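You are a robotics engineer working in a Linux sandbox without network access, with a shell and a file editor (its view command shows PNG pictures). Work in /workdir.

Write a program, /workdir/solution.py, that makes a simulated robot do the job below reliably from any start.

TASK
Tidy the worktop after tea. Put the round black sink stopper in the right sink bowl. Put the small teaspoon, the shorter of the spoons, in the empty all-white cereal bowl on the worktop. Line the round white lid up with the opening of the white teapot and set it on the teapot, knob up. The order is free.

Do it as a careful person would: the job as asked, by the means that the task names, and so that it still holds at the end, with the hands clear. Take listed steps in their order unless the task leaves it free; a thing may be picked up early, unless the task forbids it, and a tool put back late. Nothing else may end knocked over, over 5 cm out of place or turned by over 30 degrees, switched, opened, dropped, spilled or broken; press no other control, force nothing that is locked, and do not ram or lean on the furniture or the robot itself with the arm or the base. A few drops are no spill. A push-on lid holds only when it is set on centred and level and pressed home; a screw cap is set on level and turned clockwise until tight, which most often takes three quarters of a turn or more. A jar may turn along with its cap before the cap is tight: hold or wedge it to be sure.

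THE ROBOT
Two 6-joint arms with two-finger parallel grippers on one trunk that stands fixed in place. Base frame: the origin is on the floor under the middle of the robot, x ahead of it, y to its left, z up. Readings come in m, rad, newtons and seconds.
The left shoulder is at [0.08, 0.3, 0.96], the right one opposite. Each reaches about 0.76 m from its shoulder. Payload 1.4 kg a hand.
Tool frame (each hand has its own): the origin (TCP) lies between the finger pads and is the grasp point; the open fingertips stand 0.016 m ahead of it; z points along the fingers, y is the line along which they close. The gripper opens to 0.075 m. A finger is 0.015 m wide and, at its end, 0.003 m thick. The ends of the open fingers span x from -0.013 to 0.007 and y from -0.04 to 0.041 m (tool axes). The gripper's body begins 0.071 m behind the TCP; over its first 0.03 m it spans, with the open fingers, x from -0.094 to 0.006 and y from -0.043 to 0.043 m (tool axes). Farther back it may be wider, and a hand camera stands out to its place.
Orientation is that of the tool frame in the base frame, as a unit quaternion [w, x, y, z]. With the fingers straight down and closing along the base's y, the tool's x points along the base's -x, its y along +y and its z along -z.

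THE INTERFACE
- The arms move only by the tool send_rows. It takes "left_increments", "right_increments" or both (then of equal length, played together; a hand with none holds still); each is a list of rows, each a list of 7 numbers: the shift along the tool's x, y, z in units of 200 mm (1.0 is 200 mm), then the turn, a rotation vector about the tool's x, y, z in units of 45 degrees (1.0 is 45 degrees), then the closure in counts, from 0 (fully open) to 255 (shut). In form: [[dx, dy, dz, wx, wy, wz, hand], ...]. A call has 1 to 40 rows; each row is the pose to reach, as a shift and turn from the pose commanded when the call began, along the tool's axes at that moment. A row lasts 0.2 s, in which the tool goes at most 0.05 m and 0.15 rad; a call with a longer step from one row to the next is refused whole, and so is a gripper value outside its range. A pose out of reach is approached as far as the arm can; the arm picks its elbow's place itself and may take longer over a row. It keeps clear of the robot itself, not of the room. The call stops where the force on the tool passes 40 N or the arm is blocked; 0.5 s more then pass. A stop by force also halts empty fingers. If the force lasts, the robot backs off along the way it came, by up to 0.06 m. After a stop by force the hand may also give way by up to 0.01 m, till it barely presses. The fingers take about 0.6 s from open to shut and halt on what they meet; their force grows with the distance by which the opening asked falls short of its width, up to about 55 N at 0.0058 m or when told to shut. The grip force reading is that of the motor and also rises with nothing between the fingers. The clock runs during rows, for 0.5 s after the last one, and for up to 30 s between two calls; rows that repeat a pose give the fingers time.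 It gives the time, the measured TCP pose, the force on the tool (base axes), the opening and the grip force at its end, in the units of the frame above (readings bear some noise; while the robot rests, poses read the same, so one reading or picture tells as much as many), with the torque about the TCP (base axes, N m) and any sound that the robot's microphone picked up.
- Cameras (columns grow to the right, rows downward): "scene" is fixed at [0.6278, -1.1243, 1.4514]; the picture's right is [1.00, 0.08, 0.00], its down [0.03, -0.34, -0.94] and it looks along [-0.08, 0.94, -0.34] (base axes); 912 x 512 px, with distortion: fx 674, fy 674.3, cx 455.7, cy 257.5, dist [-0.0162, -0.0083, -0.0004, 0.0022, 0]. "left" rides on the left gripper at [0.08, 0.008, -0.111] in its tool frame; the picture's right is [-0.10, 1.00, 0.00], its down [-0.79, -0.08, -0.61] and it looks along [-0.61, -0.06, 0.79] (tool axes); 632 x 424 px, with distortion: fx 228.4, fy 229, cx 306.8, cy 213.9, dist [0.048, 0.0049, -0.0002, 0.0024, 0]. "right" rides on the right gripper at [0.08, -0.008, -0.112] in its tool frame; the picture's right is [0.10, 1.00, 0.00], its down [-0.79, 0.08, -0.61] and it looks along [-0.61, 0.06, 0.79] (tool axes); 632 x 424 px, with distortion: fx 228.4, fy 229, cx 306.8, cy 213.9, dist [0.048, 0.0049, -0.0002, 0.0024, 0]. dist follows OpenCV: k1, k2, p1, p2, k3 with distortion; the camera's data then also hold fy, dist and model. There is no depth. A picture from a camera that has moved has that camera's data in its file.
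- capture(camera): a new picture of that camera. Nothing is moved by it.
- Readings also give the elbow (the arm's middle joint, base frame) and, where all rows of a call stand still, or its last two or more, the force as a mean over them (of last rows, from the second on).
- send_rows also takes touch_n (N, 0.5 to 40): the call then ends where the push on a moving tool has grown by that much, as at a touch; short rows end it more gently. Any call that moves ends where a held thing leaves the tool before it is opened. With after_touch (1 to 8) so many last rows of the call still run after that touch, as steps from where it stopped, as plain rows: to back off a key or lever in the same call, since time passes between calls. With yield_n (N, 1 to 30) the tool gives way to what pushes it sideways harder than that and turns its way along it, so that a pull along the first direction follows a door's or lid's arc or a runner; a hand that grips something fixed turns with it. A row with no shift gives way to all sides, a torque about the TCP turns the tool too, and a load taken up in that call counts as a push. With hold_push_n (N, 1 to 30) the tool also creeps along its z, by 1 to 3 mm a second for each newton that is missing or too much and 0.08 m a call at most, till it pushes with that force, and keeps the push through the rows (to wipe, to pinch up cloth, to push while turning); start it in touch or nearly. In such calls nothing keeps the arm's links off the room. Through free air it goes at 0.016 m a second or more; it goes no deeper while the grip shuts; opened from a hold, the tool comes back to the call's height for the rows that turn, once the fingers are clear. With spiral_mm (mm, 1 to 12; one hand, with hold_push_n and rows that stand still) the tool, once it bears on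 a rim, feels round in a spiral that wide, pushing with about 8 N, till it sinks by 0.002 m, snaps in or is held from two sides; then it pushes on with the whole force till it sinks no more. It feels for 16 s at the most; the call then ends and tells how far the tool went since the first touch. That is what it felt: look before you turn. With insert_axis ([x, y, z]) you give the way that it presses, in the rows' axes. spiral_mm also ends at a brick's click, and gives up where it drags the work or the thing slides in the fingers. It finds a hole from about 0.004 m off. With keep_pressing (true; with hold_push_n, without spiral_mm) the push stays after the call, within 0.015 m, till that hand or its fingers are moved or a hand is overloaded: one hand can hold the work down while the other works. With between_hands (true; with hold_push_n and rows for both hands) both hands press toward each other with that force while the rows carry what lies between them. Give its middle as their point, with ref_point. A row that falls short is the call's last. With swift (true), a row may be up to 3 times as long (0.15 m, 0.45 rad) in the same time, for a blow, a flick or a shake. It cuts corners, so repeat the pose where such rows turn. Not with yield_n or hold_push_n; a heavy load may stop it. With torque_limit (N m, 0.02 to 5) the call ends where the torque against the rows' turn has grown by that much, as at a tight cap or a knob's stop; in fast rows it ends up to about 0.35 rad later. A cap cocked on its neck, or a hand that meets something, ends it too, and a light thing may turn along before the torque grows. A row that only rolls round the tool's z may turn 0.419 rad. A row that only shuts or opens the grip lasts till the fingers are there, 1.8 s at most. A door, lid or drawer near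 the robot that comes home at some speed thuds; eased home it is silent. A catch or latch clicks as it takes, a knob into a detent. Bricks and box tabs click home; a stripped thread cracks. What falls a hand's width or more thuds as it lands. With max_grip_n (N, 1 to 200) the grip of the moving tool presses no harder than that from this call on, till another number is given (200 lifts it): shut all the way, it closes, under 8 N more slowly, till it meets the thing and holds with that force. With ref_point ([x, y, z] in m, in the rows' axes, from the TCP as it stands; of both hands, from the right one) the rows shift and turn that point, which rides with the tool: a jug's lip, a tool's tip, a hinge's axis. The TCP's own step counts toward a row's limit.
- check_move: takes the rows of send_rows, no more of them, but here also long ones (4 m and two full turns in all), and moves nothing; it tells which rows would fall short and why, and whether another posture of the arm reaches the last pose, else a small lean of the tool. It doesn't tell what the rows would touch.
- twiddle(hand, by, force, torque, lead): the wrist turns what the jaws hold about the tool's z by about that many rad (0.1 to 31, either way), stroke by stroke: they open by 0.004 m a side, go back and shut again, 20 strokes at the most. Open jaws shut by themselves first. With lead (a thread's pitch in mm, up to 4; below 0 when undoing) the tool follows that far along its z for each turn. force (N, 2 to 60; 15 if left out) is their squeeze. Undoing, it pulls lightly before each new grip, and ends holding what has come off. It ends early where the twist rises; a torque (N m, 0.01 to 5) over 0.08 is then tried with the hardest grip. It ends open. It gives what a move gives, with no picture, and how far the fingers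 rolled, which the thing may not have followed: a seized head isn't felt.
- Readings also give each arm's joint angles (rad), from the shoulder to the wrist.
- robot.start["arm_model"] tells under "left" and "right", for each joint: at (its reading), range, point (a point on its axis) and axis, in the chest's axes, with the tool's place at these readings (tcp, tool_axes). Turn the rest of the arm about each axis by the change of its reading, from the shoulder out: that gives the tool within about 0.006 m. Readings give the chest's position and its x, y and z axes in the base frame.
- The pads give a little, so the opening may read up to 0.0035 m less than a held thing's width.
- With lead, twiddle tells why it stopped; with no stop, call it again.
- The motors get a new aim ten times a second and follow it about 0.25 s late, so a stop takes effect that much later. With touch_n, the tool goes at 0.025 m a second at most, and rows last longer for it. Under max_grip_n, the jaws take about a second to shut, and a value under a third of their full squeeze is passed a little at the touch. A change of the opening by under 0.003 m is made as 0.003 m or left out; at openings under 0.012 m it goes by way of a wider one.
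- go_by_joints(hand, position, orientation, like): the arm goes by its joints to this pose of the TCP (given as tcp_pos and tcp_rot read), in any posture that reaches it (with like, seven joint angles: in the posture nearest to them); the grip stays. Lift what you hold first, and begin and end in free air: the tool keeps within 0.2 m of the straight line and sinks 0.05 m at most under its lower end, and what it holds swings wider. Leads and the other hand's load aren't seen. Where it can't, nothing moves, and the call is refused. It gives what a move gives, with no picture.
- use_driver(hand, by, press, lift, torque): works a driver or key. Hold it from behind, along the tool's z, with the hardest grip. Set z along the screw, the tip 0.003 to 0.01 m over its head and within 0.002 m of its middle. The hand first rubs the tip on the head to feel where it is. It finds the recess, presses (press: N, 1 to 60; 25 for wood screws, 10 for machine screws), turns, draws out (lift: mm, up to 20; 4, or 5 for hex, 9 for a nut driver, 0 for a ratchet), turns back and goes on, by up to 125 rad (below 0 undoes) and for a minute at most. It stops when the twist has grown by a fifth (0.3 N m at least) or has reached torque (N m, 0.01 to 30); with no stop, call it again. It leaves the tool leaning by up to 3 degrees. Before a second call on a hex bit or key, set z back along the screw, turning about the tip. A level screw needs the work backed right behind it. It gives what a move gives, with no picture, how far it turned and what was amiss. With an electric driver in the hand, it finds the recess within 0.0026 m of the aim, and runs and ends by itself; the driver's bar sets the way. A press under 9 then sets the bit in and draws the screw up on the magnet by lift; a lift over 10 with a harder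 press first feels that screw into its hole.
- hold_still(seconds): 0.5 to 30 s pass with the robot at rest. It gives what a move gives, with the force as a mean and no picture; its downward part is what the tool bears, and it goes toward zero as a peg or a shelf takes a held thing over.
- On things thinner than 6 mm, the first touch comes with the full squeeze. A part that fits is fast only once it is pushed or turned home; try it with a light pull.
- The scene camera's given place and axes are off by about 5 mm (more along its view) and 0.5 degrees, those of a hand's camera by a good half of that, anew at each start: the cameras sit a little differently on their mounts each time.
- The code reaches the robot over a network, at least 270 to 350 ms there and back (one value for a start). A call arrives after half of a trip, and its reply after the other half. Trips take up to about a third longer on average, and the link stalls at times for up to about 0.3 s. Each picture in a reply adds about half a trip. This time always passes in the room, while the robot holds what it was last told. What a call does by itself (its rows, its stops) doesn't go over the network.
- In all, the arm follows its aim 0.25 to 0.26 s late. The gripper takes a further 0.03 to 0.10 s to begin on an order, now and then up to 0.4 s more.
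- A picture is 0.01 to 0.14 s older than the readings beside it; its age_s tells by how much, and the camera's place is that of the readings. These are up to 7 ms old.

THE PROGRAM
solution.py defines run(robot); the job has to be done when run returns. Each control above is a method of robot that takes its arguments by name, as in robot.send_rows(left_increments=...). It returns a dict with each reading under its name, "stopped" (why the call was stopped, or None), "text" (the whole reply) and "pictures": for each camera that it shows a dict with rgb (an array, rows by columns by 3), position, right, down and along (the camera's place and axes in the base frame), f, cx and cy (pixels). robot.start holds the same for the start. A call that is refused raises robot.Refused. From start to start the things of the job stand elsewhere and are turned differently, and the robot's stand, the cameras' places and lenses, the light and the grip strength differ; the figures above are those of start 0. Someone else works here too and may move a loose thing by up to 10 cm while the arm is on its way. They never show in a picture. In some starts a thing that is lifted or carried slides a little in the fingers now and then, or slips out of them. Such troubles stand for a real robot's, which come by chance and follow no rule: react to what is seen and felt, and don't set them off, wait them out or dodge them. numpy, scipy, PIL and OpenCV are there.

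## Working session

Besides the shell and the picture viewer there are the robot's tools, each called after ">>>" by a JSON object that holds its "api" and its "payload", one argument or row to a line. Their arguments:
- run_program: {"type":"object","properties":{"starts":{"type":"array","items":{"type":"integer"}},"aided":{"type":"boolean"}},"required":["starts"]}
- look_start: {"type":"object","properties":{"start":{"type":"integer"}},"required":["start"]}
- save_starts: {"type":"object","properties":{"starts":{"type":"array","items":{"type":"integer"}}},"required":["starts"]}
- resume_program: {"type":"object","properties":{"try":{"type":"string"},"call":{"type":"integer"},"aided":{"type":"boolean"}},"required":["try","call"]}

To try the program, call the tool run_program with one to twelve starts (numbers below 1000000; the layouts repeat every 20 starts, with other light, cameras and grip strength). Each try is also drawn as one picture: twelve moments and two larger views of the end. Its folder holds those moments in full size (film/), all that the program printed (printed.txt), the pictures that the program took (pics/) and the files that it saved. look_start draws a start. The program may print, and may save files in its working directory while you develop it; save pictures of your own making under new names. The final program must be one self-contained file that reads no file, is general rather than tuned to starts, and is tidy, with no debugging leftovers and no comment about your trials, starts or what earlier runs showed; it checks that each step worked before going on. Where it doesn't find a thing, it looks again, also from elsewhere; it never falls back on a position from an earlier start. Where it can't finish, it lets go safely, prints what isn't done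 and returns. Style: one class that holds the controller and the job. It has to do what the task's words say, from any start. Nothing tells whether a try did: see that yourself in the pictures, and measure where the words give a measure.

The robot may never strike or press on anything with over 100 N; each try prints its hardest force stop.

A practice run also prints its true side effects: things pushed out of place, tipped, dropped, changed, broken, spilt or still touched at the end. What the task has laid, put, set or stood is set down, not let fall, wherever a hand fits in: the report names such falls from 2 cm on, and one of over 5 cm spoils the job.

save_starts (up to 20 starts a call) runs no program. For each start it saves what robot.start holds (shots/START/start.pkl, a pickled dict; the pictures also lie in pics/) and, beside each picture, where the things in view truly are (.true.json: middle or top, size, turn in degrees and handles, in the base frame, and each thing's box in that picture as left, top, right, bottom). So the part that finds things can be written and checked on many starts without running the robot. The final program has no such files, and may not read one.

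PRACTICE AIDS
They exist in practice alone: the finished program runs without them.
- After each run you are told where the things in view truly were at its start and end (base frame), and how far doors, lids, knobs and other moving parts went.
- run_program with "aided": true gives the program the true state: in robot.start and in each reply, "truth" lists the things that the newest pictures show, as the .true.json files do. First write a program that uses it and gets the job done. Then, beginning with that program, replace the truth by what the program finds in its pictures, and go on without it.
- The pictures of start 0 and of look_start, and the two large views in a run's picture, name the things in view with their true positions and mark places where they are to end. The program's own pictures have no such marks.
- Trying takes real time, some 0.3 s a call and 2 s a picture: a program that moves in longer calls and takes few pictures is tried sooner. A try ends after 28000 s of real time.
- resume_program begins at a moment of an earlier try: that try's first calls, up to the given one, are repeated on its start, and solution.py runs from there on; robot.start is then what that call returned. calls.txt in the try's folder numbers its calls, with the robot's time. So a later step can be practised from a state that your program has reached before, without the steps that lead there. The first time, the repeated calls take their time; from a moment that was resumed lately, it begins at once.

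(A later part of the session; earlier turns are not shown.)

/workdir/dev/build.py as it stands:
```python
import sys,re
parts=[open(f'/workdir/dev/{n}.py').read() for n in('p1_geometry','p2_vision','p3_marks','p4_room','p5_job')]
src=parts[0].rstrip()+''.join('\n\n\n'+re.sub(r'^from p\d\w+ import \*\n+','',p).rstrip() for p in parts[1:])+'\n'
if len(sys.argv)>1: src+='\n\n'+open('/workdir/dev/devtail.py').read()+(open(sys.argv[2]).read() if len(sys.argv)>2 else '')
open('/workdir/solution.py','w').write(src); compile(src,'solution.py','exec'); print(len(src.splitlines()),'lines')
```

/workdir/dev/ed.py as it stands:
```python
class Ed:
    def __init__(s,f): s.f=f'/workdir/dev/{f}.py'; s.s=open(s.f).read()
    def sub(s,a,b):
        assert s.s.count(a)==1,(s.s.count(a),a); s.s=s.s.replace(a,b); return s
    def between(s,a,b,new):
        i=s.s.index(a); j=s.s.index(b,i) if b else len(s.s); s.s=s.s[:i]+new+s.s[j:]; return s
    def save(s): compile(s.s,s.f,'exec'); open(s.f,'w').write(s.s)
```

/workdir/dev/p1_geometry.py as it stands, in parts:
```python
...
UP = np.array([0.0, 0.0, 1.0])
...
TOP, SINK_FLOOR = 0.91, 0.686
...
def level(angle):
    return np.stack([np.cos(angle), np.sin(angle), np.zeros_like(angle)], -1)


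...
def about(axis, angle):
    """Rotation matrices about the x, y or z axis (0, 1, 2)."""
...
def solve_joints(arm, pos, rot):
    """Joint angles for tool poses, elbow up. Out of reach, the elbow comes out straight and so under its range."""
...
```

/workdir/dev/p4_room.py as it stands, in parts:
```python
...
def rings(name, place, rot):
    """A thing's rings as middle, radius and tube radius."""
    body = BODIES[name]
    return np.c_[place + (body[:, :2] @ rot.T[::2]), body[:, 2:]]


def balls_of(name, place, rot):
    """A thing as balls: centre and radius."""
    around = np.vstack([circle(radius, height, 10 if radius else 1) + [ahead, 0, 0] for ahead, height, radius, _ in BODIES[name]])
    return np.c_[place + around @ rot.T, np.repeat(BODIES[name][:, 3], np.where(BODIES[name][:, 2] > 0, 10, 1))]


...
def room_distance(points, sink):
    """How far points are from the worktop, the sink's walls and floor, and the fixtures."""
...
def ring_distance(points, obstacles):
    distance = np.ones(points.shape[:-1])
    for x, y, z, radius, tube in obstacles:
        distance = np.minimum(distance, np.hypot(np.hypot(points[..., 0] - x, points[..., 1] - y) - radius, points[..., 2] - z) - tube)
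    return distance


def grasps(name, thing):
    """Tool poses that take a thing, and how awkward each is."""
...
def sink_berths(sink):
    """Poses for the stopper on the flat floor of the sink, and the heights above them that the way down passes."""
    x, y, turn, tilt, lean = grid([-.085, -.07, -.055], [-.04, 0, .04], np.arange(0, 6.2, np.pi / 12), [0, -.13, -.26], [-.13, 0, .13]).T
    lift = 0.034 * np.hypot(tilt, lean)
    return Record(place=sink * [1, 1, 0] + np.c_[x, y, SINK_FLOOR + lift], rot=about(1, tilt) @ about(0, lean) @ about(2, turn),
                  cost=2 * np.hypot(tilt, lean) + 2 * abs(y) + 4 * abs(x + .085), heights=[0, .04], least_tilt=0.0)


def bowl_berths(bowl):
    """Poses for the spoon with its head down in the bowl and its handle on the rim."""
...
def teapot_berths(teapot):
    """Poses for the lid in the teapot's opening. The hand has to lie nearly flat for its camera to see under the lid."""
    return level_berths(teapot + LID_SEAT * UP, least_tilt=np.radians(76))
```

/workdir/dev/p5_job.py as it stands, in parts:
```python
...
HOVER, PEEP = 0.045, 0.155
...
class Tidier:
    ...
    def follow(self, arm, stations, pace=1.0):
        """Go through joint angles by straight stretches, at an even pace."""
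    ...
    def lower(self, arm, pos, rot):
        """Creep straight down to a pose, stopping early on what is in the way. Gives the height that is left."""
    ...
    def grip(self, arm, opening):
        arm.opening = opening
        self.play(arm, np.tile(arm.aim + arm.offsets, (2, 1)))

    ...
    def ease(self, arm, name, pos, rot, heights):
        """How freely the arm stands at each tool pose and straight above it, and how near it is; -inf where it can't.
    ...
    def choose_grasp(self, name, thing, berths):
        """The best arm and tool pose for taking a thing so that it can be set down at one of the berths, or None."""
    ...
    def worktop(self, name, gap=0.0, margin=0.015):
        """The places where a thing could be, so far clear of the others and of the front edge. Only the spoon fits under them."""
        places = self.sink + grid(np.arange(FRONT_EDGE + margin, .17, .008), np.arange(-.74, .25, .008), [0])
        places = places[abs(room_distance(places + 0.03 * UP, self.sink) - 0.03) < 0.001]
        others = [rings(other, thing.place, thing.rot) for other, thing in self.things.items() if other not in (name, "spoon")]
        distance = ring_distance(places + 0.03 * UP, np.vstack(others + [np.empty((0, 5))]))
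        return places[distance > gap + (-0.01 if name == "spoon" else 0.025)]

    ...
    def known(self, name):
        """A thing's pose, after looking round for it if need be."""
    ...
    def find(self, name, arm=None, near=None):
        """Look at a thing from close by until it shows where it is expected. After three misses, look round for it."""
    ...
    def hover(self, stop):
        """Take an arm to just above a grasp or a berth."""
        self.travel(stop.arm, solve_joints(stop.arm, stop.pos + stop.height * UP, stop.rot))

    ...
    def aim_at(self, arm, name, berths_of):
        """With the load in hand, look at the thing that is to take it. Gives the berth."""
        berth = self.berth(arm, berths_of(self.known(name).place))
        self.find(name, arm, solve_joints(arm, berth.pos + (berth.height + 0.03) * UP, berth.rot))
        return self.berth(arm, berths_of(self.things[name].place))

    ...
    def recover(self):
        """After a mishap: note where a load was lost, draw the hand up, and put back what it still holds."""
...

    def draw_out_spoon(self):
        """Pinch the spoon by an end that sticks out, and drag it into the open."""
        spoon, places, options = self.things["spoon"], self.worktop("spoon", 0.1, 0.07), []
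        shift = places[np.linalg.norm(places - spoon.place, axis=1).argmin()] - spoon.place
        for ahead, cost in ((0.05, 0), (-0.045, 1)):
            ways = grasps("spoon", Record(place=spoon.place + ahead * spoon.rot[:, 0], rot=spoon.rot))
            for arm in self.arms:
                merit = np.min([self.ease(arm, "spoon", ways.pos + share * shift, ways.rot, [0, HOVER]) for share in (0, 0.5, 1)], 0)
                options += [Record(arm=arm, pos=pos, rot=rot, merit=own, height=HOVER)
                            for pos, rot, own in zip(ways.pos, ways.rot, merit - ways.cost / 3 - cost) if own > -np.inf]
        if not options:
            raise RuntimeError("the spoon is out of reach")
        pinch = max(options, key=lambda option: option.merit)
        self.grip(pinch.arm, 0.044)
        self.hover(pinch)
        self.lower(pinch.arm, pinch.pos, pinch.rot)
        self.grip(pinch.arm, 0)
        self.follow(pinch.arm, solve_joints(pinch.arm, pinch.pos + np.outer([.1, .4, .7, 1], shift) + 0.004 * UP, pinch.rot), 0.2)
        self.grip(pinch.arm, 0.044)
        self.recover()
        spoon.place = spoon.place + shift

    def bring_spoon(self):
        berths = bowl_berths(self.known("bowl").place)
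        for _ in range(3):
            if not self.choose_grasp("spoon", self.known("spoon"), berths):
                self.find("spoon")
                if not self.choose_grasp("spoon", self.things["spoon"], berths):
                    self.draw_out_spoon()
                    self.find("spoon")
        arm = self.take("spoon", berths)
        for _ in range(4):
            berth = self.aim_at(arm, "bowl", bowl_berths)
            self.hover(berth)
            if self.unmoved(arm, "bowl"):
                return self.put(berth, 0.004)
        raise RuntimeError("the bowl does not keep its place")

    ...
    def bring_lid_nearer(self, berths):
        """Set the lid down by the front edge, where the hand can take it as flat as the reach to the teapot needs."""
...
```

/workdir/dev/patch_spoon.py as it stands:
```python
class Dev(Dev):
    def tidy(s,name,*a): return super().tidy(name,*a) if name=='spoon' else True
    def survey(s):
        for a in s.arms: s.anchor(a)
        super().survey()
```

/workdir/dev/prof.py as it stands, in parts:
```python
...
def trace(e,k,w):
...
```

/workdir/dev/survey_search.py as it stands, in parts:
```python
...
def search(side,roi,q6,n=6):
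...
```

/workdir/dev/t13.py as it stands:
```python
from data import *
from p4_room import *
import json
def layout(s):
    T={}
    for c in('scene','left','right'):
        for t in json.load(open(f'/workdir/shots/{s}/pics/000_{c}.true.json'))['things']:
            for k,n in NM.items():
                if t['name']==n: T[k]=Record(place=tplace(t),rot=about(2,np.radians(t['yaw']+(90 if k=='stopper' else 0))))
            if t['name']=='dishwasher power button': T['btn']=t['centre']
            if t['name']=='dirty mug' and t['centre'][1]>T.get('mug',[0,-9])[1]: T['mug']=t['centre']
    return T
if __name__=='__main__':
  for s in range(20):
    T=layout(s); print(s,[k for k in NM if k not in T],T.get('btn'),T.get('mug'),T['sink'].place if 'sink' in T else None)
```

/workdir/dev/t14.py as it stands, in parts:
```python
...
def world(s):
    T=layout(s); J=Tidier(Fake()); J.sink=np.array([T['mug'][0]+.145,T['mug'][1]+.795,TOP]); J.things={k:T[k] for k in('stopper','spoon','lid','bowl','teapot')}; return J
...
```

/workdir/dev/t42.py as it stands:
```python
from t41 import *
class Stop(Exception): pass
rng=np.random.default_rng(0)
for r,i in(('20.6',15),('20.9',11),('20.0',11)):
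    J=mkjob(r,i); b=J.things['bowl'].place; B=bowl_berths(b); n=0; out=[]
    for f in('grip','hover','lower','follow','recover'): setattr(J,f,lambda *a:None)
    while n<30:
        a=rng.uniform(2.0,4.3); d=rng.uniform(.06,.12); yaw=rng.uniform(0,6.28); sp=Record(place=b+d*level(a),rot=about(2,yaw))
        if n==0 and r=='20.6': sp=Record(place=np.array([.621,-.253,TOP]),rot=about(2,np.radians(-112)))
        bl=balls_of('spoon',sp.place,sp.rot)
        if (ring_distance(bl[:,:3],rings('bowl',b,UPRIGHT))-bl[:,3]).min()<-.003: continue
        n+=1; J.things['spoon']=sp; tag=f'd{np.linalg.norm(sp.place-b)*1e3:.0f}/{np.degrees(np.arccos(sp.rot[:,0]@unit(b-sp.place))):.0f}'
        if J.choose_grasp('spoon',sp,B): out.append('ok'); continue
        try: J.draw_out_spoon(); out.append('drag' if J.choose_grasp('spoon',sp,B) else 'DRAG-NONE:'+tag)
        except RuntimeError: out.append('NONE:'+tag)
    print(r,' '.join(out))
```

```bash
cd /workdir/dev; cat > t43.py <<'E'
from t14 import *
from multiprocessing import Pool
class Stop(Exception): pass
def one(s):
    rng=np.random.default_rng(s); out={}
    for name in sys.argv[1:]:
        res=[]
        while len(res)<8:
            J=world(s); th=J.things[name]; p=th.place+rng.uniform(.05,.1)*level(rng.uniform(0,6.28)); r=th.rot@about(2,rng.uniform(-.4,.4))
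            bl=balls_of(name,p,r); oth=np.vstack([rings(k,t.place,t.rot) for k,t in J.things.items() if k!=name])
            if (ring_distance(bl[:,:3],oth)-bl[:,3]).min()<.02 or abs(room_distance(np.c_[bl[:,:2],0*bl[:,0]+TOP+.02],J.sink)-.02).max()>.002: continue
            J.things[name]=Record(place=p,rot=r)
            n={'bowl':'spoon','teapot':'lid'}.get(name,name)
            b={'stopper':lambda:sink_berths(J.sink),'spoon':lambda:bowl_berths(J.things['bowl'].place),'lid':lambda:teapot_berths(J.things['teapot'].place)}[n]()
            if J.choose_grasp(n,J.things[n],b): res.append('.'); continue
            for f in('grip','hover','lower','follow','recover','put','take_back'): setattr(J,f,lambda *a:None)
            try:
                if n=='spoon':
                    J.draw_out_spoon(*([b] if J.draw_out_spoon.__code__.co_argcount>1 else [])); res.append('d' if J.choose_grasp(n,J.things[n],b) else 'D')
                elif n=='lid':
                    def take(n,bb):
                        if not J.choose_grasp(n,J.things[n],bb): raise RuntimeError
                    J.take=take; J.berth=lambda *a:None; J.bring_lid_nearer(b); res.append('n')
                else: res.append('X')
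            except RuntimeError: res.append('X')
        out[name]=''.join(res)
    return out
if __name__=='__main__':
    R=Pool(2).map(one,range(20),1)
    for n in sys.argv[1:]: print(n,' '.join(r[n] for r in R))
E
time python t43.py spoon stopper lid bowl teapot
```

```text
spoon ........ ........ .....d.. ........ ........ ........ ........ ........ dd...... ........ ........ ........ ........ .d...... ....d... ........ ........ ........ ........ ........
stopper ........ ........ ........ ........ ........ ........ ........ ........ ........ ........ ........ ........ ........ ........ ........ ........ ........ ........ ........ ........
lid ......nn ......n. ....n.nn ..n..... .nn.n... ....n... n...n.nn ........ n..nnn.n ........ .....n.. ........ .n...... ....n... n...n..n ..nn...n .n...... ....n... .....n.. ........
bowl d....dd. ........ ........ ........ ........ ........ ...D.... ........ ........ ........ ........ ........ ........ ........ ........ ........ X.....X. ....d.D. ........ ......D.
teapot ........ ........ ........ ........ ........ ........ ........ ........ ........ ........ ........ ........ ........ ........ ........ ........ ........ ........ ........ ........
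real	2m37.494s
user	4m51.039s
sys	0m10.813s
```

```bash
cd /workdir/dev; python - <<'E'
from ed import *
e=Ed('p5_job')
e.between('    def draw_out_spoon','        for _ in range(4):\n            berth = self.aim_at(arm, "bowl"','''    def choose_pinch(self, stations):
        """The best arm and tool poses for dragging the spoon through poses, by its neck or by an end; or None."""
        options = []
        for ahead, cost in ((0, 0), (0.05, 0.3), (-0.045, 1)):
            ways = [grasps("spoon", Record(place=spoon.place + ahead * spoon.rot[:, 0], rot=spoon.rot)) for spoon in stations]
            pos, rot = np.array([way.pos for way in ways]), np.array([way.rot for way in ways])
            for arm in self.arms:
                merit = np.min([self.ease(arm, "spoon", way.pos, way.rot, [0, HOVER]) for way in ways], 0) - ways[0].cost / 3 - cost
                best = merit.argmax()
                options.append(Record(arm=arm, pos=pos[0, best], rot=rot[0, best], merit=merit[best], height=HOVER,
                                      path=solve_joints(arm, pos[:, best] + 0.004 * UP, rot[:, best])))
        return max((option for option in options if option.merit > -np.inf), key=lambda option: option.merit, default=None)

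    def draw_out_spoon(self, berths):
        """Drag the spoon over the worktop to a pose from which it can be taken to the bowl."""
        spoon, places = self.things["spoon"], self.worktop("spoon", 0.1, 0.07)
        places = places[np.argsort(np.linalg.norm(places - spoon.place, axis=1))]
        for place, turn in ((places[rank], turn) for rank in (0, 20, 60, 120) for turn in (0, 0.5, -0.5, 1, -1)):
            stations = [Record(place=spoon.place + share * (place - spoon.place), rot=spoon.rot @ about(2, part * turn))
                        for share, part in ((0, 0), (0.5, 0), (1, 0), (1, 0.5), (1, 1))]
            grasp = self.choose_grasp("spoon", stations[-1], berths)
            if grasp and grasp.merit > 0 and (pinch := self.choose_pinch(stations)):
                break
        else:
            raise RuntimeError("the spoon is out of reach")
        self.grip(pinch.arm, 0.044)
        self.hover(pinch)
        self.lower(pinch.arm, pinch.pos, pinch.rot)
        self.grip(pinch.arm, 0)
        self.follow(pinch.arm, pinch.path, 0.2)
        self.things["spoon"] = stations[-1]
        self.grip(pinch.arm, 0.044)
        self.recover()

    def bring_spoon(self):
        berths = bowl_berths(self.known("bowl").place)
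        if not self.choose_grasp("spoon", self.known("spoon"), berths):
            self.find("spoon")
        if not self.choose_grasp("spoon", self.things["spoon"], berths):
            self.draw_out_spoon(berths)
        arm = self.take("spoon", berths)
''').save()
E
sed -i "s/try: J.draw_out_spoon(); out.append('drag' if J.choose_grasp('spoon',sp,B)/try: J.draw_out_spoon(B); out.append('drag' if J.choose_grasp('spoon',J.things['spoon'],B)/" t42.py; (time python t42.py) 2>&1 | head -5 & time python t43.py bowl; wait
```

```text
bowl ..d...dd ........ .d.....d ........ ........ ........ ..dd.... ........ ........ ........ ........ ........ ........ ........ ........ ........ ........ ........ ........ .XX.X...
20.6 drag drag ok NONE:d109/57 drag ok drag ok ok drag drag drag drag drag drag drag ok drag ok drag drag ok drag NONE:d119/64 drag drag ok ok NONE:d103/67 drag
20.9 ok drag drag ok ok drag ok ok drag NONE:d82/92 drag NONE:d68/108 drag ok drag ok ok ok ok NONE:d60/92 ok ok ok ok drag NONE:d65/112 drag ok drag drag
20.0 drag NONE:d95/124 NONE:d89/45 ok ok drag NONE:d83/73 ok drag ok drag drag drag drag drag NONE:d85/53 drag drag drag drag drag drag drag NONE:d95/38 drag NONE:d104/149 ok drag drag drag

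real	2m39.071s
real	1m6.579s
user	1m15.146s
sys	0m1.382s
```

```bash
cd /workdir/dev; python build.py dev patch_spoon.py
```

```text
1415 lines
```

>>> {"api": "resume_program", "payload": {
  "try": "020_start6",
  "call": 151,
  "aided": true
}}

```text
start 6: the program ran to its end; ended at 739 s after 157 calls; force stops 0; side effects: none; picture: runs/022_start6/film.png
truly, at the start (base frame, m): sink stopper middle [0.479, 0.287, 0.918], turned 57.0 degrees; teaspoon middle [0.472, -0.263, 0.917], turned -74.0 degrees; cereal bowl middle [0.689, -0.246, 0.944], turned 85.0 degrees; teapot lid middle [0.526, 0.014, 0.93], turned 163.0 degrees; teapot middle [0.739, -0.027, 0.969], turned -12.0 degrees; dishwasher program dial middle [0.44, -0.271, 0.777], turned to 0.0 degrees (shut 0.0, open 240.0); dishwasher power button middle [0.449, -0.213, 0.771], slid to -0.0 (shut 0.0, open 0.002); dishwasher start button middle [0.449, -0.549, 0.771], slid to -0.0 (shut 0.0, open 0.002); dirty mug middle [0.58, -0.568, 0.957], turned -90.0 degrees; right sink cupboard door middle [0.461, 0.169, 0.495], turned to 0.0 degrees (shut 0.0, open 100.0)
truly, at the end (base frame, m): sink stopper middle [0.649, 0.198, 0.694], turned 35.0 degrees; right sink bowl top [0.725, 0.227, 0.686], turned -90.0 degrees; teaspoon middle [0.715, -0.241, 0.957], turned -163.0 degrees; cereal bowl middle [0.689, -0.246, 0.944], turned 85.0 degrees; teapot lid middle [0.526, 0.014, 0.93], turned 163.0 degrees; teapot middle [0.739, -0.027, 0.969], turned -12.0 degrees; dishwasher program dial middle [0.44, -0.271, 0.777], turned to 0.0 degrees (shut 0.0, open 240.0); dishwasher power button middle [0.449, -0.213, 0.771], slid to -0.0 (shut 0.0, open 0.002); dirty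 mug middle [0.58, -0.568, 0.957], turned -90.0 degrees; dishwasher start button middle [0.449, -0.549, 0.771], slid to -0.0 (shut 0.0, open 0.002)
truly, parts that move: dishwasher program dial turns from 0 (shut) to 240 (open) degrees: 0 at the start, 0 to 0 on the way, 0 at the end; dishwasher power button slides from 0 (shut) to 2 (open) mm: -0 at the start, -0 to -0 on the way, -0 at the end; dishwasher start button slides from 0 (shut) to 2 (open) mm: -0 at the start, -0 to -0 on the way, -0 at the end; right sink cupboard door turns from 0 (shut) to 100 (open) degrees: 0 at the start, 0 to 0 on the way, 0 at the end; disposer button slides from 0 (shut) to 6 (open) mm: -0 at the start, -0 to -0 on the way, -0 at the end
Done.
```

```bash
cd /workdir/runs; cut -c1-170 022_start6/trace.txt
```

```text
[80] locate spoon e[5,-8,0] yaw-3
[80] survey 24 [0.735 0.226] teapot e[10,-3,1] yaw6 | bowl e[8,-4,0] | lid e[10,-1,0] | spoon e[5,-8,0] yaw-3
[82] look #24 r spoon e[0,-7,0] yaw-3 q0.59 d0.21
[99] lower 14 [0.6,0.3,1.8] push [ -4   0 -15] F [-3  0  2]
[100] grip 0.0084
   [107] TRUTH teaspoon [0.614, -0.243, 0.917] -> [0.558, -0.247, 0.917] -133.0 18
[107] look #25 r spoon e[1,-8,0] yaw-1 q0.64 d0.22
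[109] look #26 r spoon e[2,-9,0] yaw-1 q0.61 d0.21
[112] look #27 r spoon e[2,-10,0] yaw-2 q0.64 d0.17
[126] lower 14 [0.2,0.8,2.0] push [ -2  -1 -12] F [-2  0  1]
[127] grip 0.0048
[131] look #28 r bowl e[8,-11,-1] q0.83 d0.27
[133] look #29 r bowl e[7,-12,-2] q0.95 d0.17
[150] lower 16 [1.4,-0.1,2.8] push [ -3   0 -16] F [-2  0  2]
   [155] TRUTH teaspoon [0.714, -0.239, 1.035] -> [0.715, -0.241, 0.957] -163.0 34
[155] look #30 r bowl e[6,-11,-2] q0.85 d0.26
      filled True s0.85
[157] end 739.2 cpu 42 pics 31
```

```bash
cd /workdir/dev; python build.py dev; cat > sm.py <<'E'
# python sm.py run : the noteworthy lines of each trace
import sys,glob,re
for d in sorted(glob.glob(f'/workdir/runs/{int(sys.argv[1]):03d}_start*')):
    try: L=open(d+'/trace.txt').read().splitlines()
    except OSError: continue
    print('==',d.split('/')[-1],L[-1],'| grips',*[l.split()[-1] for l in L if ' grip ' in l],'| lowers',*[re.search(r',([-\d.]+)\] push',l)[1] for l in L if ' lower ' in l],'|',*[l.split()[0][0]+l.split()[1] for l in L if l.split()[0] in('dish','rim','seam')])
    for l in L:
        if re.search('MISSED|FAIL|OTHER|STOP|locate|SOUND|False',l) or ('TRUTH' in l and not re.search(r'> \[[^]]*, (0.694|1.039|0.9[56]\d*)\]',l)): print('   ',l.strip()[:140])
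E
```

```text
1410 lines
```

>>> {"api": "run_program", "payload": {
  "starts": [12,13,14,15,16,17,18,19],
  "aided": true
}}

```text
start 12: the program ran to its end; ended at 318 s after 145 calls; force stops 0; side effects: none; picture: runs/023_start12/film.png
truly, at the start (base frame, m): sink stopper middle [0.394, 0.309, 0.918], turned 5.0 degrees; right sink bowl top [0.625, 0.327, 0.686], turned -90.0 degrees; teaspoon middle [0.365, -0.156, 0.917], turned -121.0 degrees; cereal bowl middle [0.602, -0.216, 0.944], turned -171.0 degrees; teapot lid middle [0.403, 0.096, 0.93], turned 45.0 degrees; teapot middle [0.646, 0.04, 0.969], turned 0.0 degrees; dirty mug middle [0.48, -0.468, 0.957], turned -90.0 degrees; dirty mug middle [0.46, -0.618, 0.957], turned -90.0 degrees; dishwasher start button middle [0.349, -0.449, 0.771], slid to -0.0 (shut 0.0, open 0.002); dishwasher program dial middle [0.34, -0.171, 0.777], turned to 0.0 degrees (shut 0.0, open 240.0); dirty fork middle [0.622, -0.44, 0.921], turned -86.0 degrees; dirty spoon middle [0.668, -0.445, 0.919], turned -95.0 degrees; dishwasher power button middle [0.349, -0.113, 0.771], slid to -0.0 (shut 0.0, open 0.002)
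truly, at the end (base frame, m): sink stopper middle [0.544, 0.327, 0.694], turned -2.0 degrees; right sink bowl top [0.625, 0.327, 0.686], turned -90.0 degrees; teaspoon middle [0.63, -0.209, 0.957], turned -164.0 degrees; cereal bowl middle [0.602, -0.216, 0.944], turned -171.0 degrees; teapot lid middle [0.649, 0.041, 1.039], turned 55.0 degrees; teapot middle [0.647, 0.04, 0.969], turned 0.0 degrees; dirty mug middle [0.48, -0.468, 0.957], turned -90.0 degrees; dishwasher start button middle [0.349, -0.449, 0.771], slid to -0.0 (shut 0.0, open 0.002); dirty mug middle [0.46, -0.618, 0.957], turned -90.0 degrees; dishwasher program dial middle [0.34, -0.171, 0.777], turned to 0.0 degrees (shut 0.0, open 240.0); dishwasher power button middle [0.349, -0.113, 0.771], slid to -0.0 (shut 0.0, open 0.002); dirty fork middle [0.622, -0.44, 0.921], turned -86.0 degrees; dirty spoon middle [0.668, -0.445, 0.919], turned -95.0 degrees
truly, parts that move: dishwasher start button slides from 0 (shut) to 2 (open) mm: -0 at the start, -0 to -0 on the way, -0 at the end; dishwasher program dial turns from 0 (shut) to 240 (open) degrees: 0 at the start, 0 to 0 on the way, 0 at the end; dishwasher power button slides from 0 (shut) to 2 (open) mm: -0 at the start, -0 to -0 on the way, -0 at the end; disposer button slides from 0 (shut) to 6 (open) mm: -0 at the start, -0 to -0 on the way, -0 at the end; tap spout turns from -50 (shut) to 50 (open) degrees: 50 at the start, 50 to 50 on the way, 50 at the end; soap pump slides from 0 (shut) to 14 (open) mm: -0 at the start, -0 to -0 on the way, -0 at the end; soap pump collar turns from 0 (shut) to 70 (open) degrees: 0 at the start, 0 to 0 on the way, 0 at the end; tap lever turns from 0 (shut) to 30 (open) degrees: 0 at the start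, 0 to 0 on the way, 0 at the end
Done.

start 13: the program ran to its end; ended at 322 s after 142 calls; force stops 0; side effects: none; picture: runs/023_start13/film.png
truly, at the start (base frame, m): sink stopper middle [0.423, 0.233, 0.918], turned -65.0 degrees; teaspoon middle [0.457, -0.192, 0.917], turned 5.0 degrees; cereal bowl middle [0.658, -0.172, 0.944], turned 177.0 degrees; teapot lid middle [0.421, 0.069, 0.93], turned 87.0 degrees; teapot middle [0.696, -0.01, 0.969], turned 0.0 degrees; dishwasher program dial middle [0.39, -0.221, 0.777], turned to 0.0 degrees (shut 0.0, open 240.0); dishwasher power button middle [0.399, -0.163, 0.771], slid to -0.0 (shut 0.0, open 0.002); dishwasher start button middle [0.399, -0.499, 0.771], slid to -0.0 (shut 0.0, open 0.002); dirty mug middle [0.53, -0.518, 0.957], turned -90.0 degrees; right sink cupboard door middle [0.411, 0.219, 0.495], turned to 0.0 degrees (shut 0.0, open 100.0); dirty mug middle [0.51, -0.668, 0.957], turned -90.0 degrees; dirty fork middle [0.672, -0.49, 0.921], turned -86.0 degrees; dishwasher door middle [0.436, -0.261, 0.467], turned to -0.0 degrees (shut 0.0, open 88.0)
truly, at the end (base frame, m): sink stopper middle [0.607, 0.276, 0.694], turned 0.0 degrees; right sink bowl top [0.675, 0.277, 0.686], turned -90.0 degrees; teaspoon middle [0.635, -0.194, 0.958], turned 24.0 degrees; cereal bowl middle [0.658, -0.172, 0.944], turned 177.0 degrees; teapot lid middle [0.699, -0.008, 1.039], turned 71.0 degrees; teapot middle [0.697, -0.011, 0.969], turned 1.0 degrees; dirty mug middle [0.53, -0.518, 0.957], turned -90.0 degrees; dishwasher start button middle [0.399, -0.499, 0.771], slid to -0.0 (shut 0.0, open 0.002); dishwasher program dial middle [0.39, -0.221, 0.777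], turned to 0.0 degrees (shut 0.0, open 240.0); dirty mug middle [0.51, -0.668, 0.957], turned -90.0 degrees; dishwasher power button middle [0.399, -0.163, 0.771], slid to -0.0 (shut 0.0, open 0.002)
truly, parts that move: dishwasher program dial turns from 0 (shut) to 240 (open) degrees: 0 at the start, 0 to 0 on the way, 0 at the end; dishwasher power button slides from 0 (shut) to 2 (open) mm: -0 at the start, -0 to -0 on the way, -0 at the end; dishwasher start button slides from 0 (shut) to 2 (open) mm: -0 at the start, -0 to -0 on the way, -0 at the end; right sink cupboard door turns from 0 (shut) to 100 (open) degrees: 0 at the start, 0 to 0 on the way, 0 at the end; dishwasher door turns from 0 (shut) to 88 (open) degrees: -0 at the start, -0 to -0 on the way, -0 at the end; tap spout turns from -50 (shut) to 50 (open) degrees: 50 at the start, 50 to 50 on the way, 50 at the end; soap pump slides from 0 (shut) to 14 (open) mm: -0 at the start, -0 to -0 on the way, -0 at the end; soap pump collar turns from 0 (shut) to 70 (open) degrees: 0 at the start, 0 to 0 on the way, 0 at the end
Done.

start 14: the program ran to its end; ended at 329 s after 149 calls; force stops 0; side effects: none; picture: runs/023_start14/film.png
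truly, at the start (base frame, m): sink stopper middle [0.416, 0.218, 0.918], turned 5.0 degrees; teaspoon middle [0.464, -0.22, 0.917], turned -51.0 degrees; cereal bowl middle [0.619, -0.203, 0.944], turned -82.0 degrees; teapot lid middle [0.446, -0.07, 0.93], turned -172.0 degrees; teapot middle [0.676, 0.013, 0.969], turned 165.0 degrees; dishwasher program dial middle [0.39, -0.221, 0.777], turned to 0.0 degrees (shut 0.0, open 240.0); dishwasher power button middle [0.399, -0.163, 0.771], slid to -0.0 (shut 0.0, open 0.002); dishwasher start button middle [0.399, -0.499, 0.771], slid to -0.0 (shut 0.0, open 0.002); dirty mug middle [0.53, -0.518, 0.957], turned -90.0 degrees; right sink cupboard door middle [0.411, 0.219, 0.495], turned to 0.0 degrees (shut 0.0, open 100.0); dirty mug middle [0.51, -0.668, 0.957], turned -90.0 degrees; dirty fork middle [0.672, -0.49, 0.921], turned -86.0 degrees; dishwasher door middle [0.436, -0.261, 0.467], turned to -0.0 degrees (shut 0.0, open 88.0)
truly, at the end (base frame, m): sink stopper middle [0.6, 0.283, 0.694], turned 0.0 degrees; right sink bowl top [0.675, 0.277, 0.686], turned -90.0 degrees; teaspoon middle [0.59, -0.196, 0.958], turned -20.0 degrees; cereal bowl middle [0.619, -0.203, 0.944], turned -82.0 degrees; teapot lid middle [0.674, 0.014, 1.039], turned -140.0 degrees; teapot middle [0.676, 0.013, 0.969], turned 165.0 degrees; dirty mug middle [0.53, -0.518, 0.957], turned -90.0 degrees; dishwasher start button middle [0.399, -0.499, 0.771], slid to -0.0 (shut 0.0, open 0.002); dishwasher program dial middle [0.39, -0.221, 0.777], turned to 0.0 degrees (shut 0.0, open 240.0); dishwasher power button middle [0.399, -0.163, 0.771], slid to -0.0 (shut 0.0, open 0.002); dirty mug middle [0.51, -0.668, 0.957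], turned -90.0 degrees
truly, parts that move: dishwasher program dial turns from 0 (shut) to 240 (open) degrees: 0 at the start, 0 to 0 on the way, 0 at the end; dishwasher power button slides from 0 (shut) to 2 (open) mm: -0 at the start, -0 to -0 on the way, -0 at the end; dishwasher start button slides from 0 (shut) to 2 (open) mm: -0 at the start, -0 to -0 on the way, -0 at the end; right sink cupboard door turns from 0 (shut) to 100 (open) degrees: 0 at the start, 0 to 0 on the way, 0 at the end; dishwasher door turns from 0 (shut) to 88 (open) degrees: -0 at the start, -0 to -0 on the way, -0 at the end; tap spout turns from -50 (shut) to 50 (open) degrees: 50 at the start, 50 to 50 on the way, 50 at the end; tap lever turns from 0 (shut) to 30 (open) degrees: 0 at the start, 0 to 0 on the way, 0 at the end; tap heat knob turns from 0 (shut) to 60 (open) degrees: 0 at the start, 0 to 0 on the way, 0 at the end
Done.

start 15: the program ran to its end; ended at 305 s after 141 calls; force stops 0; side effects: none; picture: runs/023_start15/film.png
truly, at the start (base frame, m): sink stopper middle [0.425, 0.155, 0.918], turned -174.0 degrees; teaspoon middle [0.431, -0.216, 0.917], turned -151.0 degrees; cereal bowl middle [0.621, -0.285, 0.944], turned -59.0 degrees; teapot lid middle [0.462, -0.09, 0.93], turned -27.0 degrees; teapot middle [0.708, -0.083, 0.969], turned 179.0 degrees; dishwasher program dial middle [0.39, -0.271, 0.777], turned to 0.0 degrees (shut 0.0, open 240.0); dishwasher start button middle [0.399, -0.549, 0.771], slid to -0.0 (shut 0.0, open 0.002); dirty mug middle [0.53, -0.568, 0.957], turned -90.0 degrees; right sink cupboard door middle [0.411, 0.169, 0.495], turned to 0.0 degrees (shut 0.0, open 100.0); dishwasher door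 middle [0.436, -0.311, 0.467], turned to -0.0 degrees (shut 0.0, open 88.0)
truly, at the end (base frame, m): sink stopper middle [0.592, 0.182, 0.694], turned -165.0 degrees; right sink bowl top [0.675, 0.227, 0.686], turned -90.0 degrees; cereal bowl middle [0.621, -0.285, 0.944], turned -59.0 degrees; teapot lid middle [0.706, -0.084, 1.039], turned 16.0 degrees; teapot middle [0.708, -0.083, 0.969], turned 180.0 degrees; dishwasher program dial middle [0.39, -0.271, 0.777], turned to 0.0 degrees (shut 0.0, open 240.0); dirty mug middle [0.53, -0.568, 0.957], turned -90.0 degrees; dishwasher power button middle [0.399, -0.213, 0.771], slid to -0.0 (shut 0.0, open 0.002); dishwasher start button middle [0.399, -0.549, 0.771], slid to -0.0 (shut 0.0, open 0.002); dirty mug middle [0.51, -0.718, 0.957], turned -90.0 degrees
truly, parts that move: dishwasher program dial turns from 0 (shut) to 240 (open) degrees: 0 at the start, 0 to 0 on the way, 0 at the end; dishwasher start button slides from 0 (shut) to 2 (open) mm: -0 at the start, -0 to -0 on the way, -0 at the end; right sink cupboard door turns from 0 (shut) to 100 (open) degrees: 0 at the start, 0 to 0 on the way, 0 at the end; dishwasher door turns from 0 (shut) to 88 (open) degrees: -0 at the start, -0 to -0 on the way, -0 at the end; dishwasher power button slides from 0 (shut) to 2 (open) mm: -0 at the start, -0 to -0 on the way, -0 at the end; tap spout turns from -50 (shut) to 50 (open) degrees: 50 at the start, 50 to 50 on the way, 50 at the end; soap pump slides from 0 (shut) to 14 (open) mm: -0 at the start, -0 to -0 on the way, -0 at the end; soap pump collar turns from 0 (shut) to 70 (open) degrees: 0 at the start, 0 to 0 on the way, 0 at the end
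Done.

start 16: the program ran to its end; ended at 585 s after 264 calls; force stops 0; side effects: none; picture: runs/023_start16/film.png
truly, at the start (base frame, m): sink stopper middle [0.402, 0.206, 0.918], turned 6.0 degrees; teaspoon middle [0.401, -0.193, 0.917], turned -101.0 degrees; cereal bowl middle [0.571, -0.219, 0.944], turned 8.0 degrees; teapot lid middle [0.444, 0.018, 0.93], turned 162.0 degrees; teapot middle [0.644, -0.01, 0.969], turned 175.0 degrees; dirty mug middle [0.48, -0.518, 0.957], turned -90.0 degrees; dishwasher start button middle [0.349, -0.499, 0.771], slid to -0.0 (shut 0.0, open 0.002); dirty mug middle [0.46, -0.668, 0.957], turned -90.0 degrees; dishwasher program dial middle [0.34, -0.221, 0.777], turned to 0.0 degrees (shut 0.0, open 240.0); dishwasher power button middle [0.349, -0.163, 0.771], slid to -0.0 (shut 0.0, open 0.002)
truly, at the end (base frame, m): sink stopper middle [0.541, 0.237, 0.694], turned 16.0 degrees; right sink bowl top [0.625, 0.277, 0.686], turned -90.0 degrees; teaspoon middle [0.58, -0.104, 0.966], turned -119.0 degrees; cereal bowl middle [0.56, -0.129, 0.944], turned 12.0 degrees; teapot lid middle [0.641, -0.011, 1.039], turned -151.0 degrees; teapot middle [0.645, -0.009, 0.969], turned 175.0 degrees; dirty mug middle [0.48, -0.518, 0.957], turned -90.0 degrees; dishwasher start button middle [0.349, -0.499, 0.771], slid to -0.0 (shut 0.0, open 0.002); dishwasher program dial middle [0.34, -0.221, 0.777], turned to 0.0 degrees (shut 0.0, open 240.0); dirty mug middle [0.46, -0.668, 0.957], turned -90.0 degrees; dishwasher power button middle [0.349, -0.163, 0.771], slid to -0.0 (shut 0.0, open 0.002); dirty fork middle [0.622, -0.49, 0.921], turned -86.0 degrees
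truly, parts that move: dishwasher start button slides from 0 (shut) to 2 (open) mm: -0 at the start, -0 to -0 on the way, -0 at the end; dishwasher program dial turns from 0 (shut) to 240 (open) degrees: 0 at the start, 0 to 0 on the way, 0 at the end; dishwasher power button slides from 0 (shut) to 2 (open) mm: -0 at the start, -0 to -0 on the way, -0 at the end; disposer button slides from 0 (shut) to 6 (open) mm: -0 at the start, -0 to -0 on the way, -0 at the end; tap spout turns from -50 (shut) to 50 (open) degrees: 50 at the start, 50 to 50 on the way, 50 at the end; soap pump slides from 0 (shut) to 14 (open) mm: -0 at the start, -0 to -0 on the way, -0 at the end; soap pump collar turns from 0 (shut) to 70 (open) degrees: 0 at the start, 0 to 0 on the way, 0 at the end; tap lever turns from 0 (shut) to 30 (open) degrees: 0 at the start, 0 to 0 on the way, 0 at the end
Trouble: stopped in row 6 (right hand): the held thing left the tool; the commanded pose is now the measured one.
Trouble: the spoon does not show in the bowl.
Trouble: stopped in row 7 (right hand): the held thing left the tool; the commanded pose is now the measured one.
Trouble: the spoon does not show in the bowl.
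Done.

start 17: the program ran to its end; ended at 317 s after 147 calls; force stops 0; side effects: none; picture: runs/023_start17/film.png
truly, at the start (base frame, m): sink stopper middle [0.493, 0.148, 0.918], turned -4.0 degrees; teaspoon middle [0.524, -0.227, 0.917], turned 89.0 degrees; cereal bowl middle [0.679, -0.255, 0.944], turned 79.0 degrees; teapot lid middle [0.464, -0.042, 0.93], turned -176.0 degrees; teapot middle [0.696, -0.044, 0.969], turned 158.0 degrees; dishwasher program dial middle [0.44, -0.271, 0.777], turned to 0.0 degrees (shut 0.0, open 240.0); dishwasher power button middle [0.449, -0.213, 0.771], slid to -0.0 (shut 0.0, open 0.002); dishwasher start button middle [0.449, -0.549, 0.771], slid to -0.0 (shut 0.0, open 0.002); dirty mug middle [0.58, -0.568, 0.957], turned -90.0 degrees; right sink cupboard door middle [0.461, 0.169, 0.495], turned to 0.0 degrees (shut 0.0, open 100.0)
truly, at the end (base frame, m): sink stopper middle [0.671, 0.184, 0.694], turned 15.0 degrees; right sink bowl top [0.725, 0.227, 0.686], turned -90.0 degrees; cereal bowl middle [0.679, -0.254, 0.944], turned 78.0 degrees; teapot lid middle [0.695, -0.041, 1.039], turned -158.0 degrees; teapot middle [0.696, -0.044, 0.969], turned 158.0 degrees; dishwasher program dial middle [0.44, -0.271, 0.777], turned to 0.0 degrees (shut 0.0, open 240.0); dishwasher power button middle [0.449, -0.213, 0.771], slid to -0.0 (shut 0.0, open 0.002); dirty mug middle [0.58, -0.568, 0.957], turned -90.0 degrees; dishwasher start button middle [0.449, -0.549, 0.771], slid to -0.0 (shut 0.0, open 0.002)
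truly, parts that move: dishwasher program dial turns from 0 (shut) to 240 (open) degrees: 0 at the start, 0 to 0 on the way, 0 at the end; dishwasher power button slides from 0 (shut) to 2 (open) mm: -0 at the start, -0 to -0 on the way, -0 at the end; dishwasher start button slides from 0 (shut) to 2 (open) mm: -0 at the start, -0 to -0 on the way, -0 at the end; right sink cupboard door turns from 0 (shut) to 100 (open) degrees: 0 at the start, 0 to 0 on the way, 0 at the end; soap pump slides from 0 (shut) to 14 (open) mm: -0 at the start, -0 to -0 on the way, -0 at the end; soap pump collar turns from 0 (shut) to 70 (open) degrees: 0 at the start, 0 to 0 on the way, 0 at the end; tap lever turns from 0 (shut) to 30 (open) degrees: 0 at the start, 0 to 0 on the way, 0 at the end; tap heat knob turns from 0 (shut) to 60 (open) degrees: 0 at the start, 0 to 0 on the way, 0 at the end
Done.

start 18: the program ran to its end; ended at 318 s after 145 calls; force stops 0; side effects: none; picture: runs/023_start18/film.png
truly, at the start (base frame, m): sink stopper middle [0.426, 0.192, 0.918], turned -125.0 degrees; right sink bowl top [0.675, 0.177, 0.686], turned -90.0 degrees; teaspoon middle [0.465, -0.26, 0.917], turned -66.0 degrees; cereal bowl middle [0.642, -0.324, 0.944], turned 105.0 degrees; teapot lid middle [0.43, -0.037, 0.93], turned 77.0 degrees; teapot middle [0.678, -0.08, 0.969], turned 171.0 degrees; dishwasher program dial middle [0.39, -0.321, 0.777], turned to 0.0 degrees (shut 0.0, open 240.0); dishwasher power button middle [0.399, -0.263, 0.771], slid to -0.0 (shut 0.0, open 0.002); dishwasher start button middle [0.399, -0.599, 0.771], slid to -0.0 (shut 0.0, open 0.002); dirty mug middle [0.53, -0.618, 0.957], turned -90.0 degrees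; left sink cupboard door middle [0.411, 0.473, 0.495], turned to 0.0 degrees (shut 0.0, open 88.0); dishwasher door middle [0.436, -0.361, 0.467], turned to -0.0 degrees (shut 0.0, open 88.0); right sink cupboard door middle [0.411, 0.119, 0.495], turned to 0.0 degrees (shut 0.0, open 100.0)
truly, at the end (base frame, m): sink stopper middle [0.601, 0.134, 0.694], turned -165.0 degrees; right sink bowl top [0.675, 0.177, 0.686], turned -90.0 degrees; teaspoon middle [0.667, -0.313, 0.957], turned -142.0 degrees; cereal bowl middle [0.642, -0.324, 0.944], turned 104.0 degrees; teapot lid middle [0.675, -0.079, 1.039], turned 101.0 degrees; teapot middle [0.678, -0.08, 0.969], turned 171.0 degrees; dishwasher program dial middle [0.39, -0.321, 0.777], turned to 0.0 degrees (shut 0.0, open 240.0); dishwasher power button middle [0.399, -0.263, 0.771], slid to -0.0 (shut 0.0, open 0.002); dirty mug middle [0.53, -0.618, 0.957], turned -90.0 degrees; dishwasher start button middle [0.399, -0.599, 0.771], slid to -0.0 (shut 0.0, open 0.002)
truly, parts that move: dishwasher program dial turns from 0 (shut) to 240 (open) degrees: 0 at the start, 0 to 0 on the way, 0 at the end; dishwasher power button slides from 0 (shut) to 2 (open) mm: -0 at the start, -0 to -0 on the way, -0 at the end; dishwasher start button slides from 0 (shut) to 2 (open) mm: -0 at the start, -0 to -0 on the way, -0 at the end; left sink cupboard door turns from 0 (shut) to 88 (open) degrees: 0 at the start, 0 to 0 on the way, 0 at the end; dishwasher door turns from 0 (shut) to 88 (open) degrees: -0 at the start, -0 to -0 on the way, -0 at the end; right sink cupboard door turns from 0 (shut) to 100 (open) degrees: 0 at the start, 0 to 0 on the way, 0 at the end; disposer button slides from 0 (shut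) to 6 (open) mm: -0 at the start, -0 to -0 on the way, -0 at the end; tap spout turns from -50 (shut) to 50 (open) degrees: 50 at the start, 50 to 50 on the way, 50 at the end
Done.

start 19: the program ran to its end; ended at 331 s after 150 calls; force stops 0; side effects: none; picture: runs/023_start19/film.png
truly, at the start (base frame, m): sink stopper middle [0.436, 0.284, 0.918], turned -36.0 degrees; teaspoon middle [0.506, -0.172, 0.917], turned 172.0 degrees; cereal bowl middle [0.7, -0.18, 0.944], turned -90.0 degrees; teapot lid middle [0.451, 0.085, 0.93], turned 111.0 degrees; teapot middle [0.701, 0.033, 0.969], turned 178.0 degrees; dishwasher program dial middle [0.39, -0.221, 0.777], turned to 0.0 degrees (shut 0.0, open 240.0); dishwasher power button middle [0.399, -0.163, 0.771], slid to -0.0 (shut 0.0, open 0.002); dishwasher start button middle [0.399, -0.499, 0.771], slid to -0.0 (shut 0.0, open 0.002); dirty mug middle [0.53, -0.518, 0.957], turned -90.0 degrees; left sink cupboard door middle [0.411, 0.573, 0.495], turned to 0.0 degrees (shut 0.0, open 88.0); dirty mug middle [0.51, -0.668, 0.957], turned -90.0 degrees; dirty fork middle [0.672, -0.49, 0.921], turned -86.0 degrees; dishwasher door middle [0.436, -0.261, 0.467], turned to -0.0 degrees (shut 0.0, open 88.0)
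truly, at the end (base frame, m): sink stopper middle [0.587, 0.319, 0.694], turned -15.0 degrees; right sink bowl top [0.675, 0.277, 0.686], turned -90.0 degrees; teaspoon middle [0.727, -0.173, 0.957], turned -166.0 degrees; cereal bowl middle [0.7, -0.18, 0.944], turned -90.0 degrees; teapot lid middle [0.699, 0.033, 1.039], turned 139.0 degrees; teapot middle [0.701, 0.033, 0.969], turned 178.0 degrees; dirty mug middle [0.53, -0.518, 0.957], turned -90.0 degrees; dishwasher program dial middle [0.39, -0.221, 0.777], turned to 0.0 degrees (shut 0.0, open 240.0); dishwasher start button middle [0.399, -0.499, 0.771], slid to -0.0 (shut 0.0, open 0.002); dishwasher power button middle [0.399, -0.163, 0.771], slid to -0.0 (shut 0.0, open 0.002); dirty mug middle [0.51, -0.668, 0.957], turned -90.0 degrees
truly, parts that move: dishwasher program dial turns from 0 (shut) to 240 (open) degrees: 0 at the start, 0 to 0 on the way, 0 at the end; dishwasher power button slides from 0 (shut) to 2 (open) mm: -0 at the start, -0 to -0 on the way, -0 at the end; dishwasher start button slides from 0 (shut) to 2 (open) mm: -0 at the start, -0 to -0 on the way, -0 at the end; left sink cupboard door turns from 0 (shut) to 88 (open) degrees: 0 at the start, 0 to 0 on the way, 0 at the end; dishwasher door turns from 0 (shut) to 88 (open) degrees: -0 at the start, -0 to -0 on the way, -0 at the end; tap spout turns from -50 (shut) to 50 (open) degrees: 50 at the start, 50 to 50 on the way, 50 at the end; right sink cupboard door turns from 0 (shut) to 100 (open) degrees: 0 at the start, 0 to 0 on the way, 0 at the end; tap lever turns from 0 (shut) to 30 (open) degrees: 0 at the start, 0 to 0 on the way, 0 at the end
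Done.
```

```bash
cd /workdir/dev; python sm.py 23
```

```text
== 023_start12 [145] end 317.6 cpu 23 pics 20 | grips 0.002 0.0055 0.0186 | lowers 1.6 28.5 1.8 0.0 -0.6 10.2 | dq0.90 rq0.76 sq0.93
== 023_start13 [142] end 322.2 cpu 26 pics 20 | grips 0.002 0.002 0.0184 | lowers 3.9 26.1 2.3 4.4 -0.3 10.3 | dq0.94 rq0.75 sq0.97
    [69] look #12 r spoon MISSED
== 023_start14 [149] end 328.7 cpu 27 pics 22 | grips 0.0034 0.002 0.0187 | lowers 2.5 31.2 1.5 0.5 0.3 10.2 | dq0.90 rq0.64 sq0.86
    [33] TRUTH sink stopper [0.416, 0.218, 0.918] -> [0.436, 0.285, 0.918] 4.0 0
    [77] look #14 r spoon MISSED
== 023_start15 [141] end 305.1 cpu 25 pics 20 | grips 0.0022 0.0051 0.0186 | lowers 2.8 27.5 0.5 -0.2 -1.6 10.1 | dq0.93 rq0.70 sq0.94
== 023_start16 [264] end 584.9 cpu 49 pics 39 | grips 0.002 0.0048 0.0275 0.0048 0.0046 0.0185 | lowers 1.3 33.2 0.4 0.8 0.7 0.3 4.9 -1.5 9.2 | dq0.98 rq0.71 sq0.93
    [52] locate spoon e[-2,-7,0] yaw2
    [111] STOP tidy/bring_spoon/aim_at/find/travel/follow/play stopped in row 6 (right hand): the held thing left the tool; the commanded pose i
    [112] FAIL Trouble: stopped in row 6 (right hand): the held thing left the tool; the commanded pose is now the measured one.
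    [118] TRUTH teaspoon [0.401, -0.193, 0.917] -> [0.477, -0.144, 0.917] -91.0 18
    [118] TRUTH cereal bowl [0.571, -0.219, 0.944] -> [0.553, -0.142, 0.944] 8.0 0
    filled False s0.85
    filled False s0.87
    filled False s0.86
    filled False s0.95
    [128] FAIL Trouble: the spoon does not show in the bowl.
    [158] TRUTH teaspoon [0.477, -0.144, 0.917] -> [0.402, -0.181, 0.917] -93.0 18
    [158] TRUTH cereal bowl [0.553, -0.142, 0.944] -> [0.56, -0.129, 0.944] 12.0 0
    [173] STOP tidy/bring_spoon/take/rise/follow/play stopped in row 7 (right hand): the held thing left the tool; the commanded pose is now the
    [174] FAIL Trouble: stopped in row 7 (right hand): the held thing left the tool; the commanded pose is now the measured one.
    [177] FAIL Trouble: the spoon does not show in the bowl.
    [179] TRUTH teaspoon [0.402, -0.181, 0.917] -> [0.4, -0.177, 0.917] -91.0 18
    [200] look #33 r bowl MISSED
== 023_start17 [147] end 316.5 cpu 24 pics 20 | grips 0.0025 0.0047 0.0184 | lowers 5.0 28.2 1.5 5.1 -0.3 9.7 | dq0.93 rq0.60 sq0.84
    [104] STOP tidy/bring_spoon/put/let_go/grip/grip/play None [('right hand out of reach, approached as far as the arm can', "row 1 (row 1: the
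== 023_start18 [145] end 317.6 cpu 26 pics 20 | grips 0.002 0.002 0.0187 | lowers 2.3 28.4 1.0 0.7 -1.3 10.4 | dq0.95 rq0.69 sq0.88
== 023_start19 [150] end 331.0 cpu 25 pics 22 | grips 0.0022 0.0057 0.0187 | lowers 1.6 30.2 1.7 2.4 1.0 9.8 | dq0.80 rq0.69 sq0.92
    [69] TRUTH teaspoon [0.506, -0.172, 0.917] -> [0.467, -0.231, 0.917] 174.0 5
```

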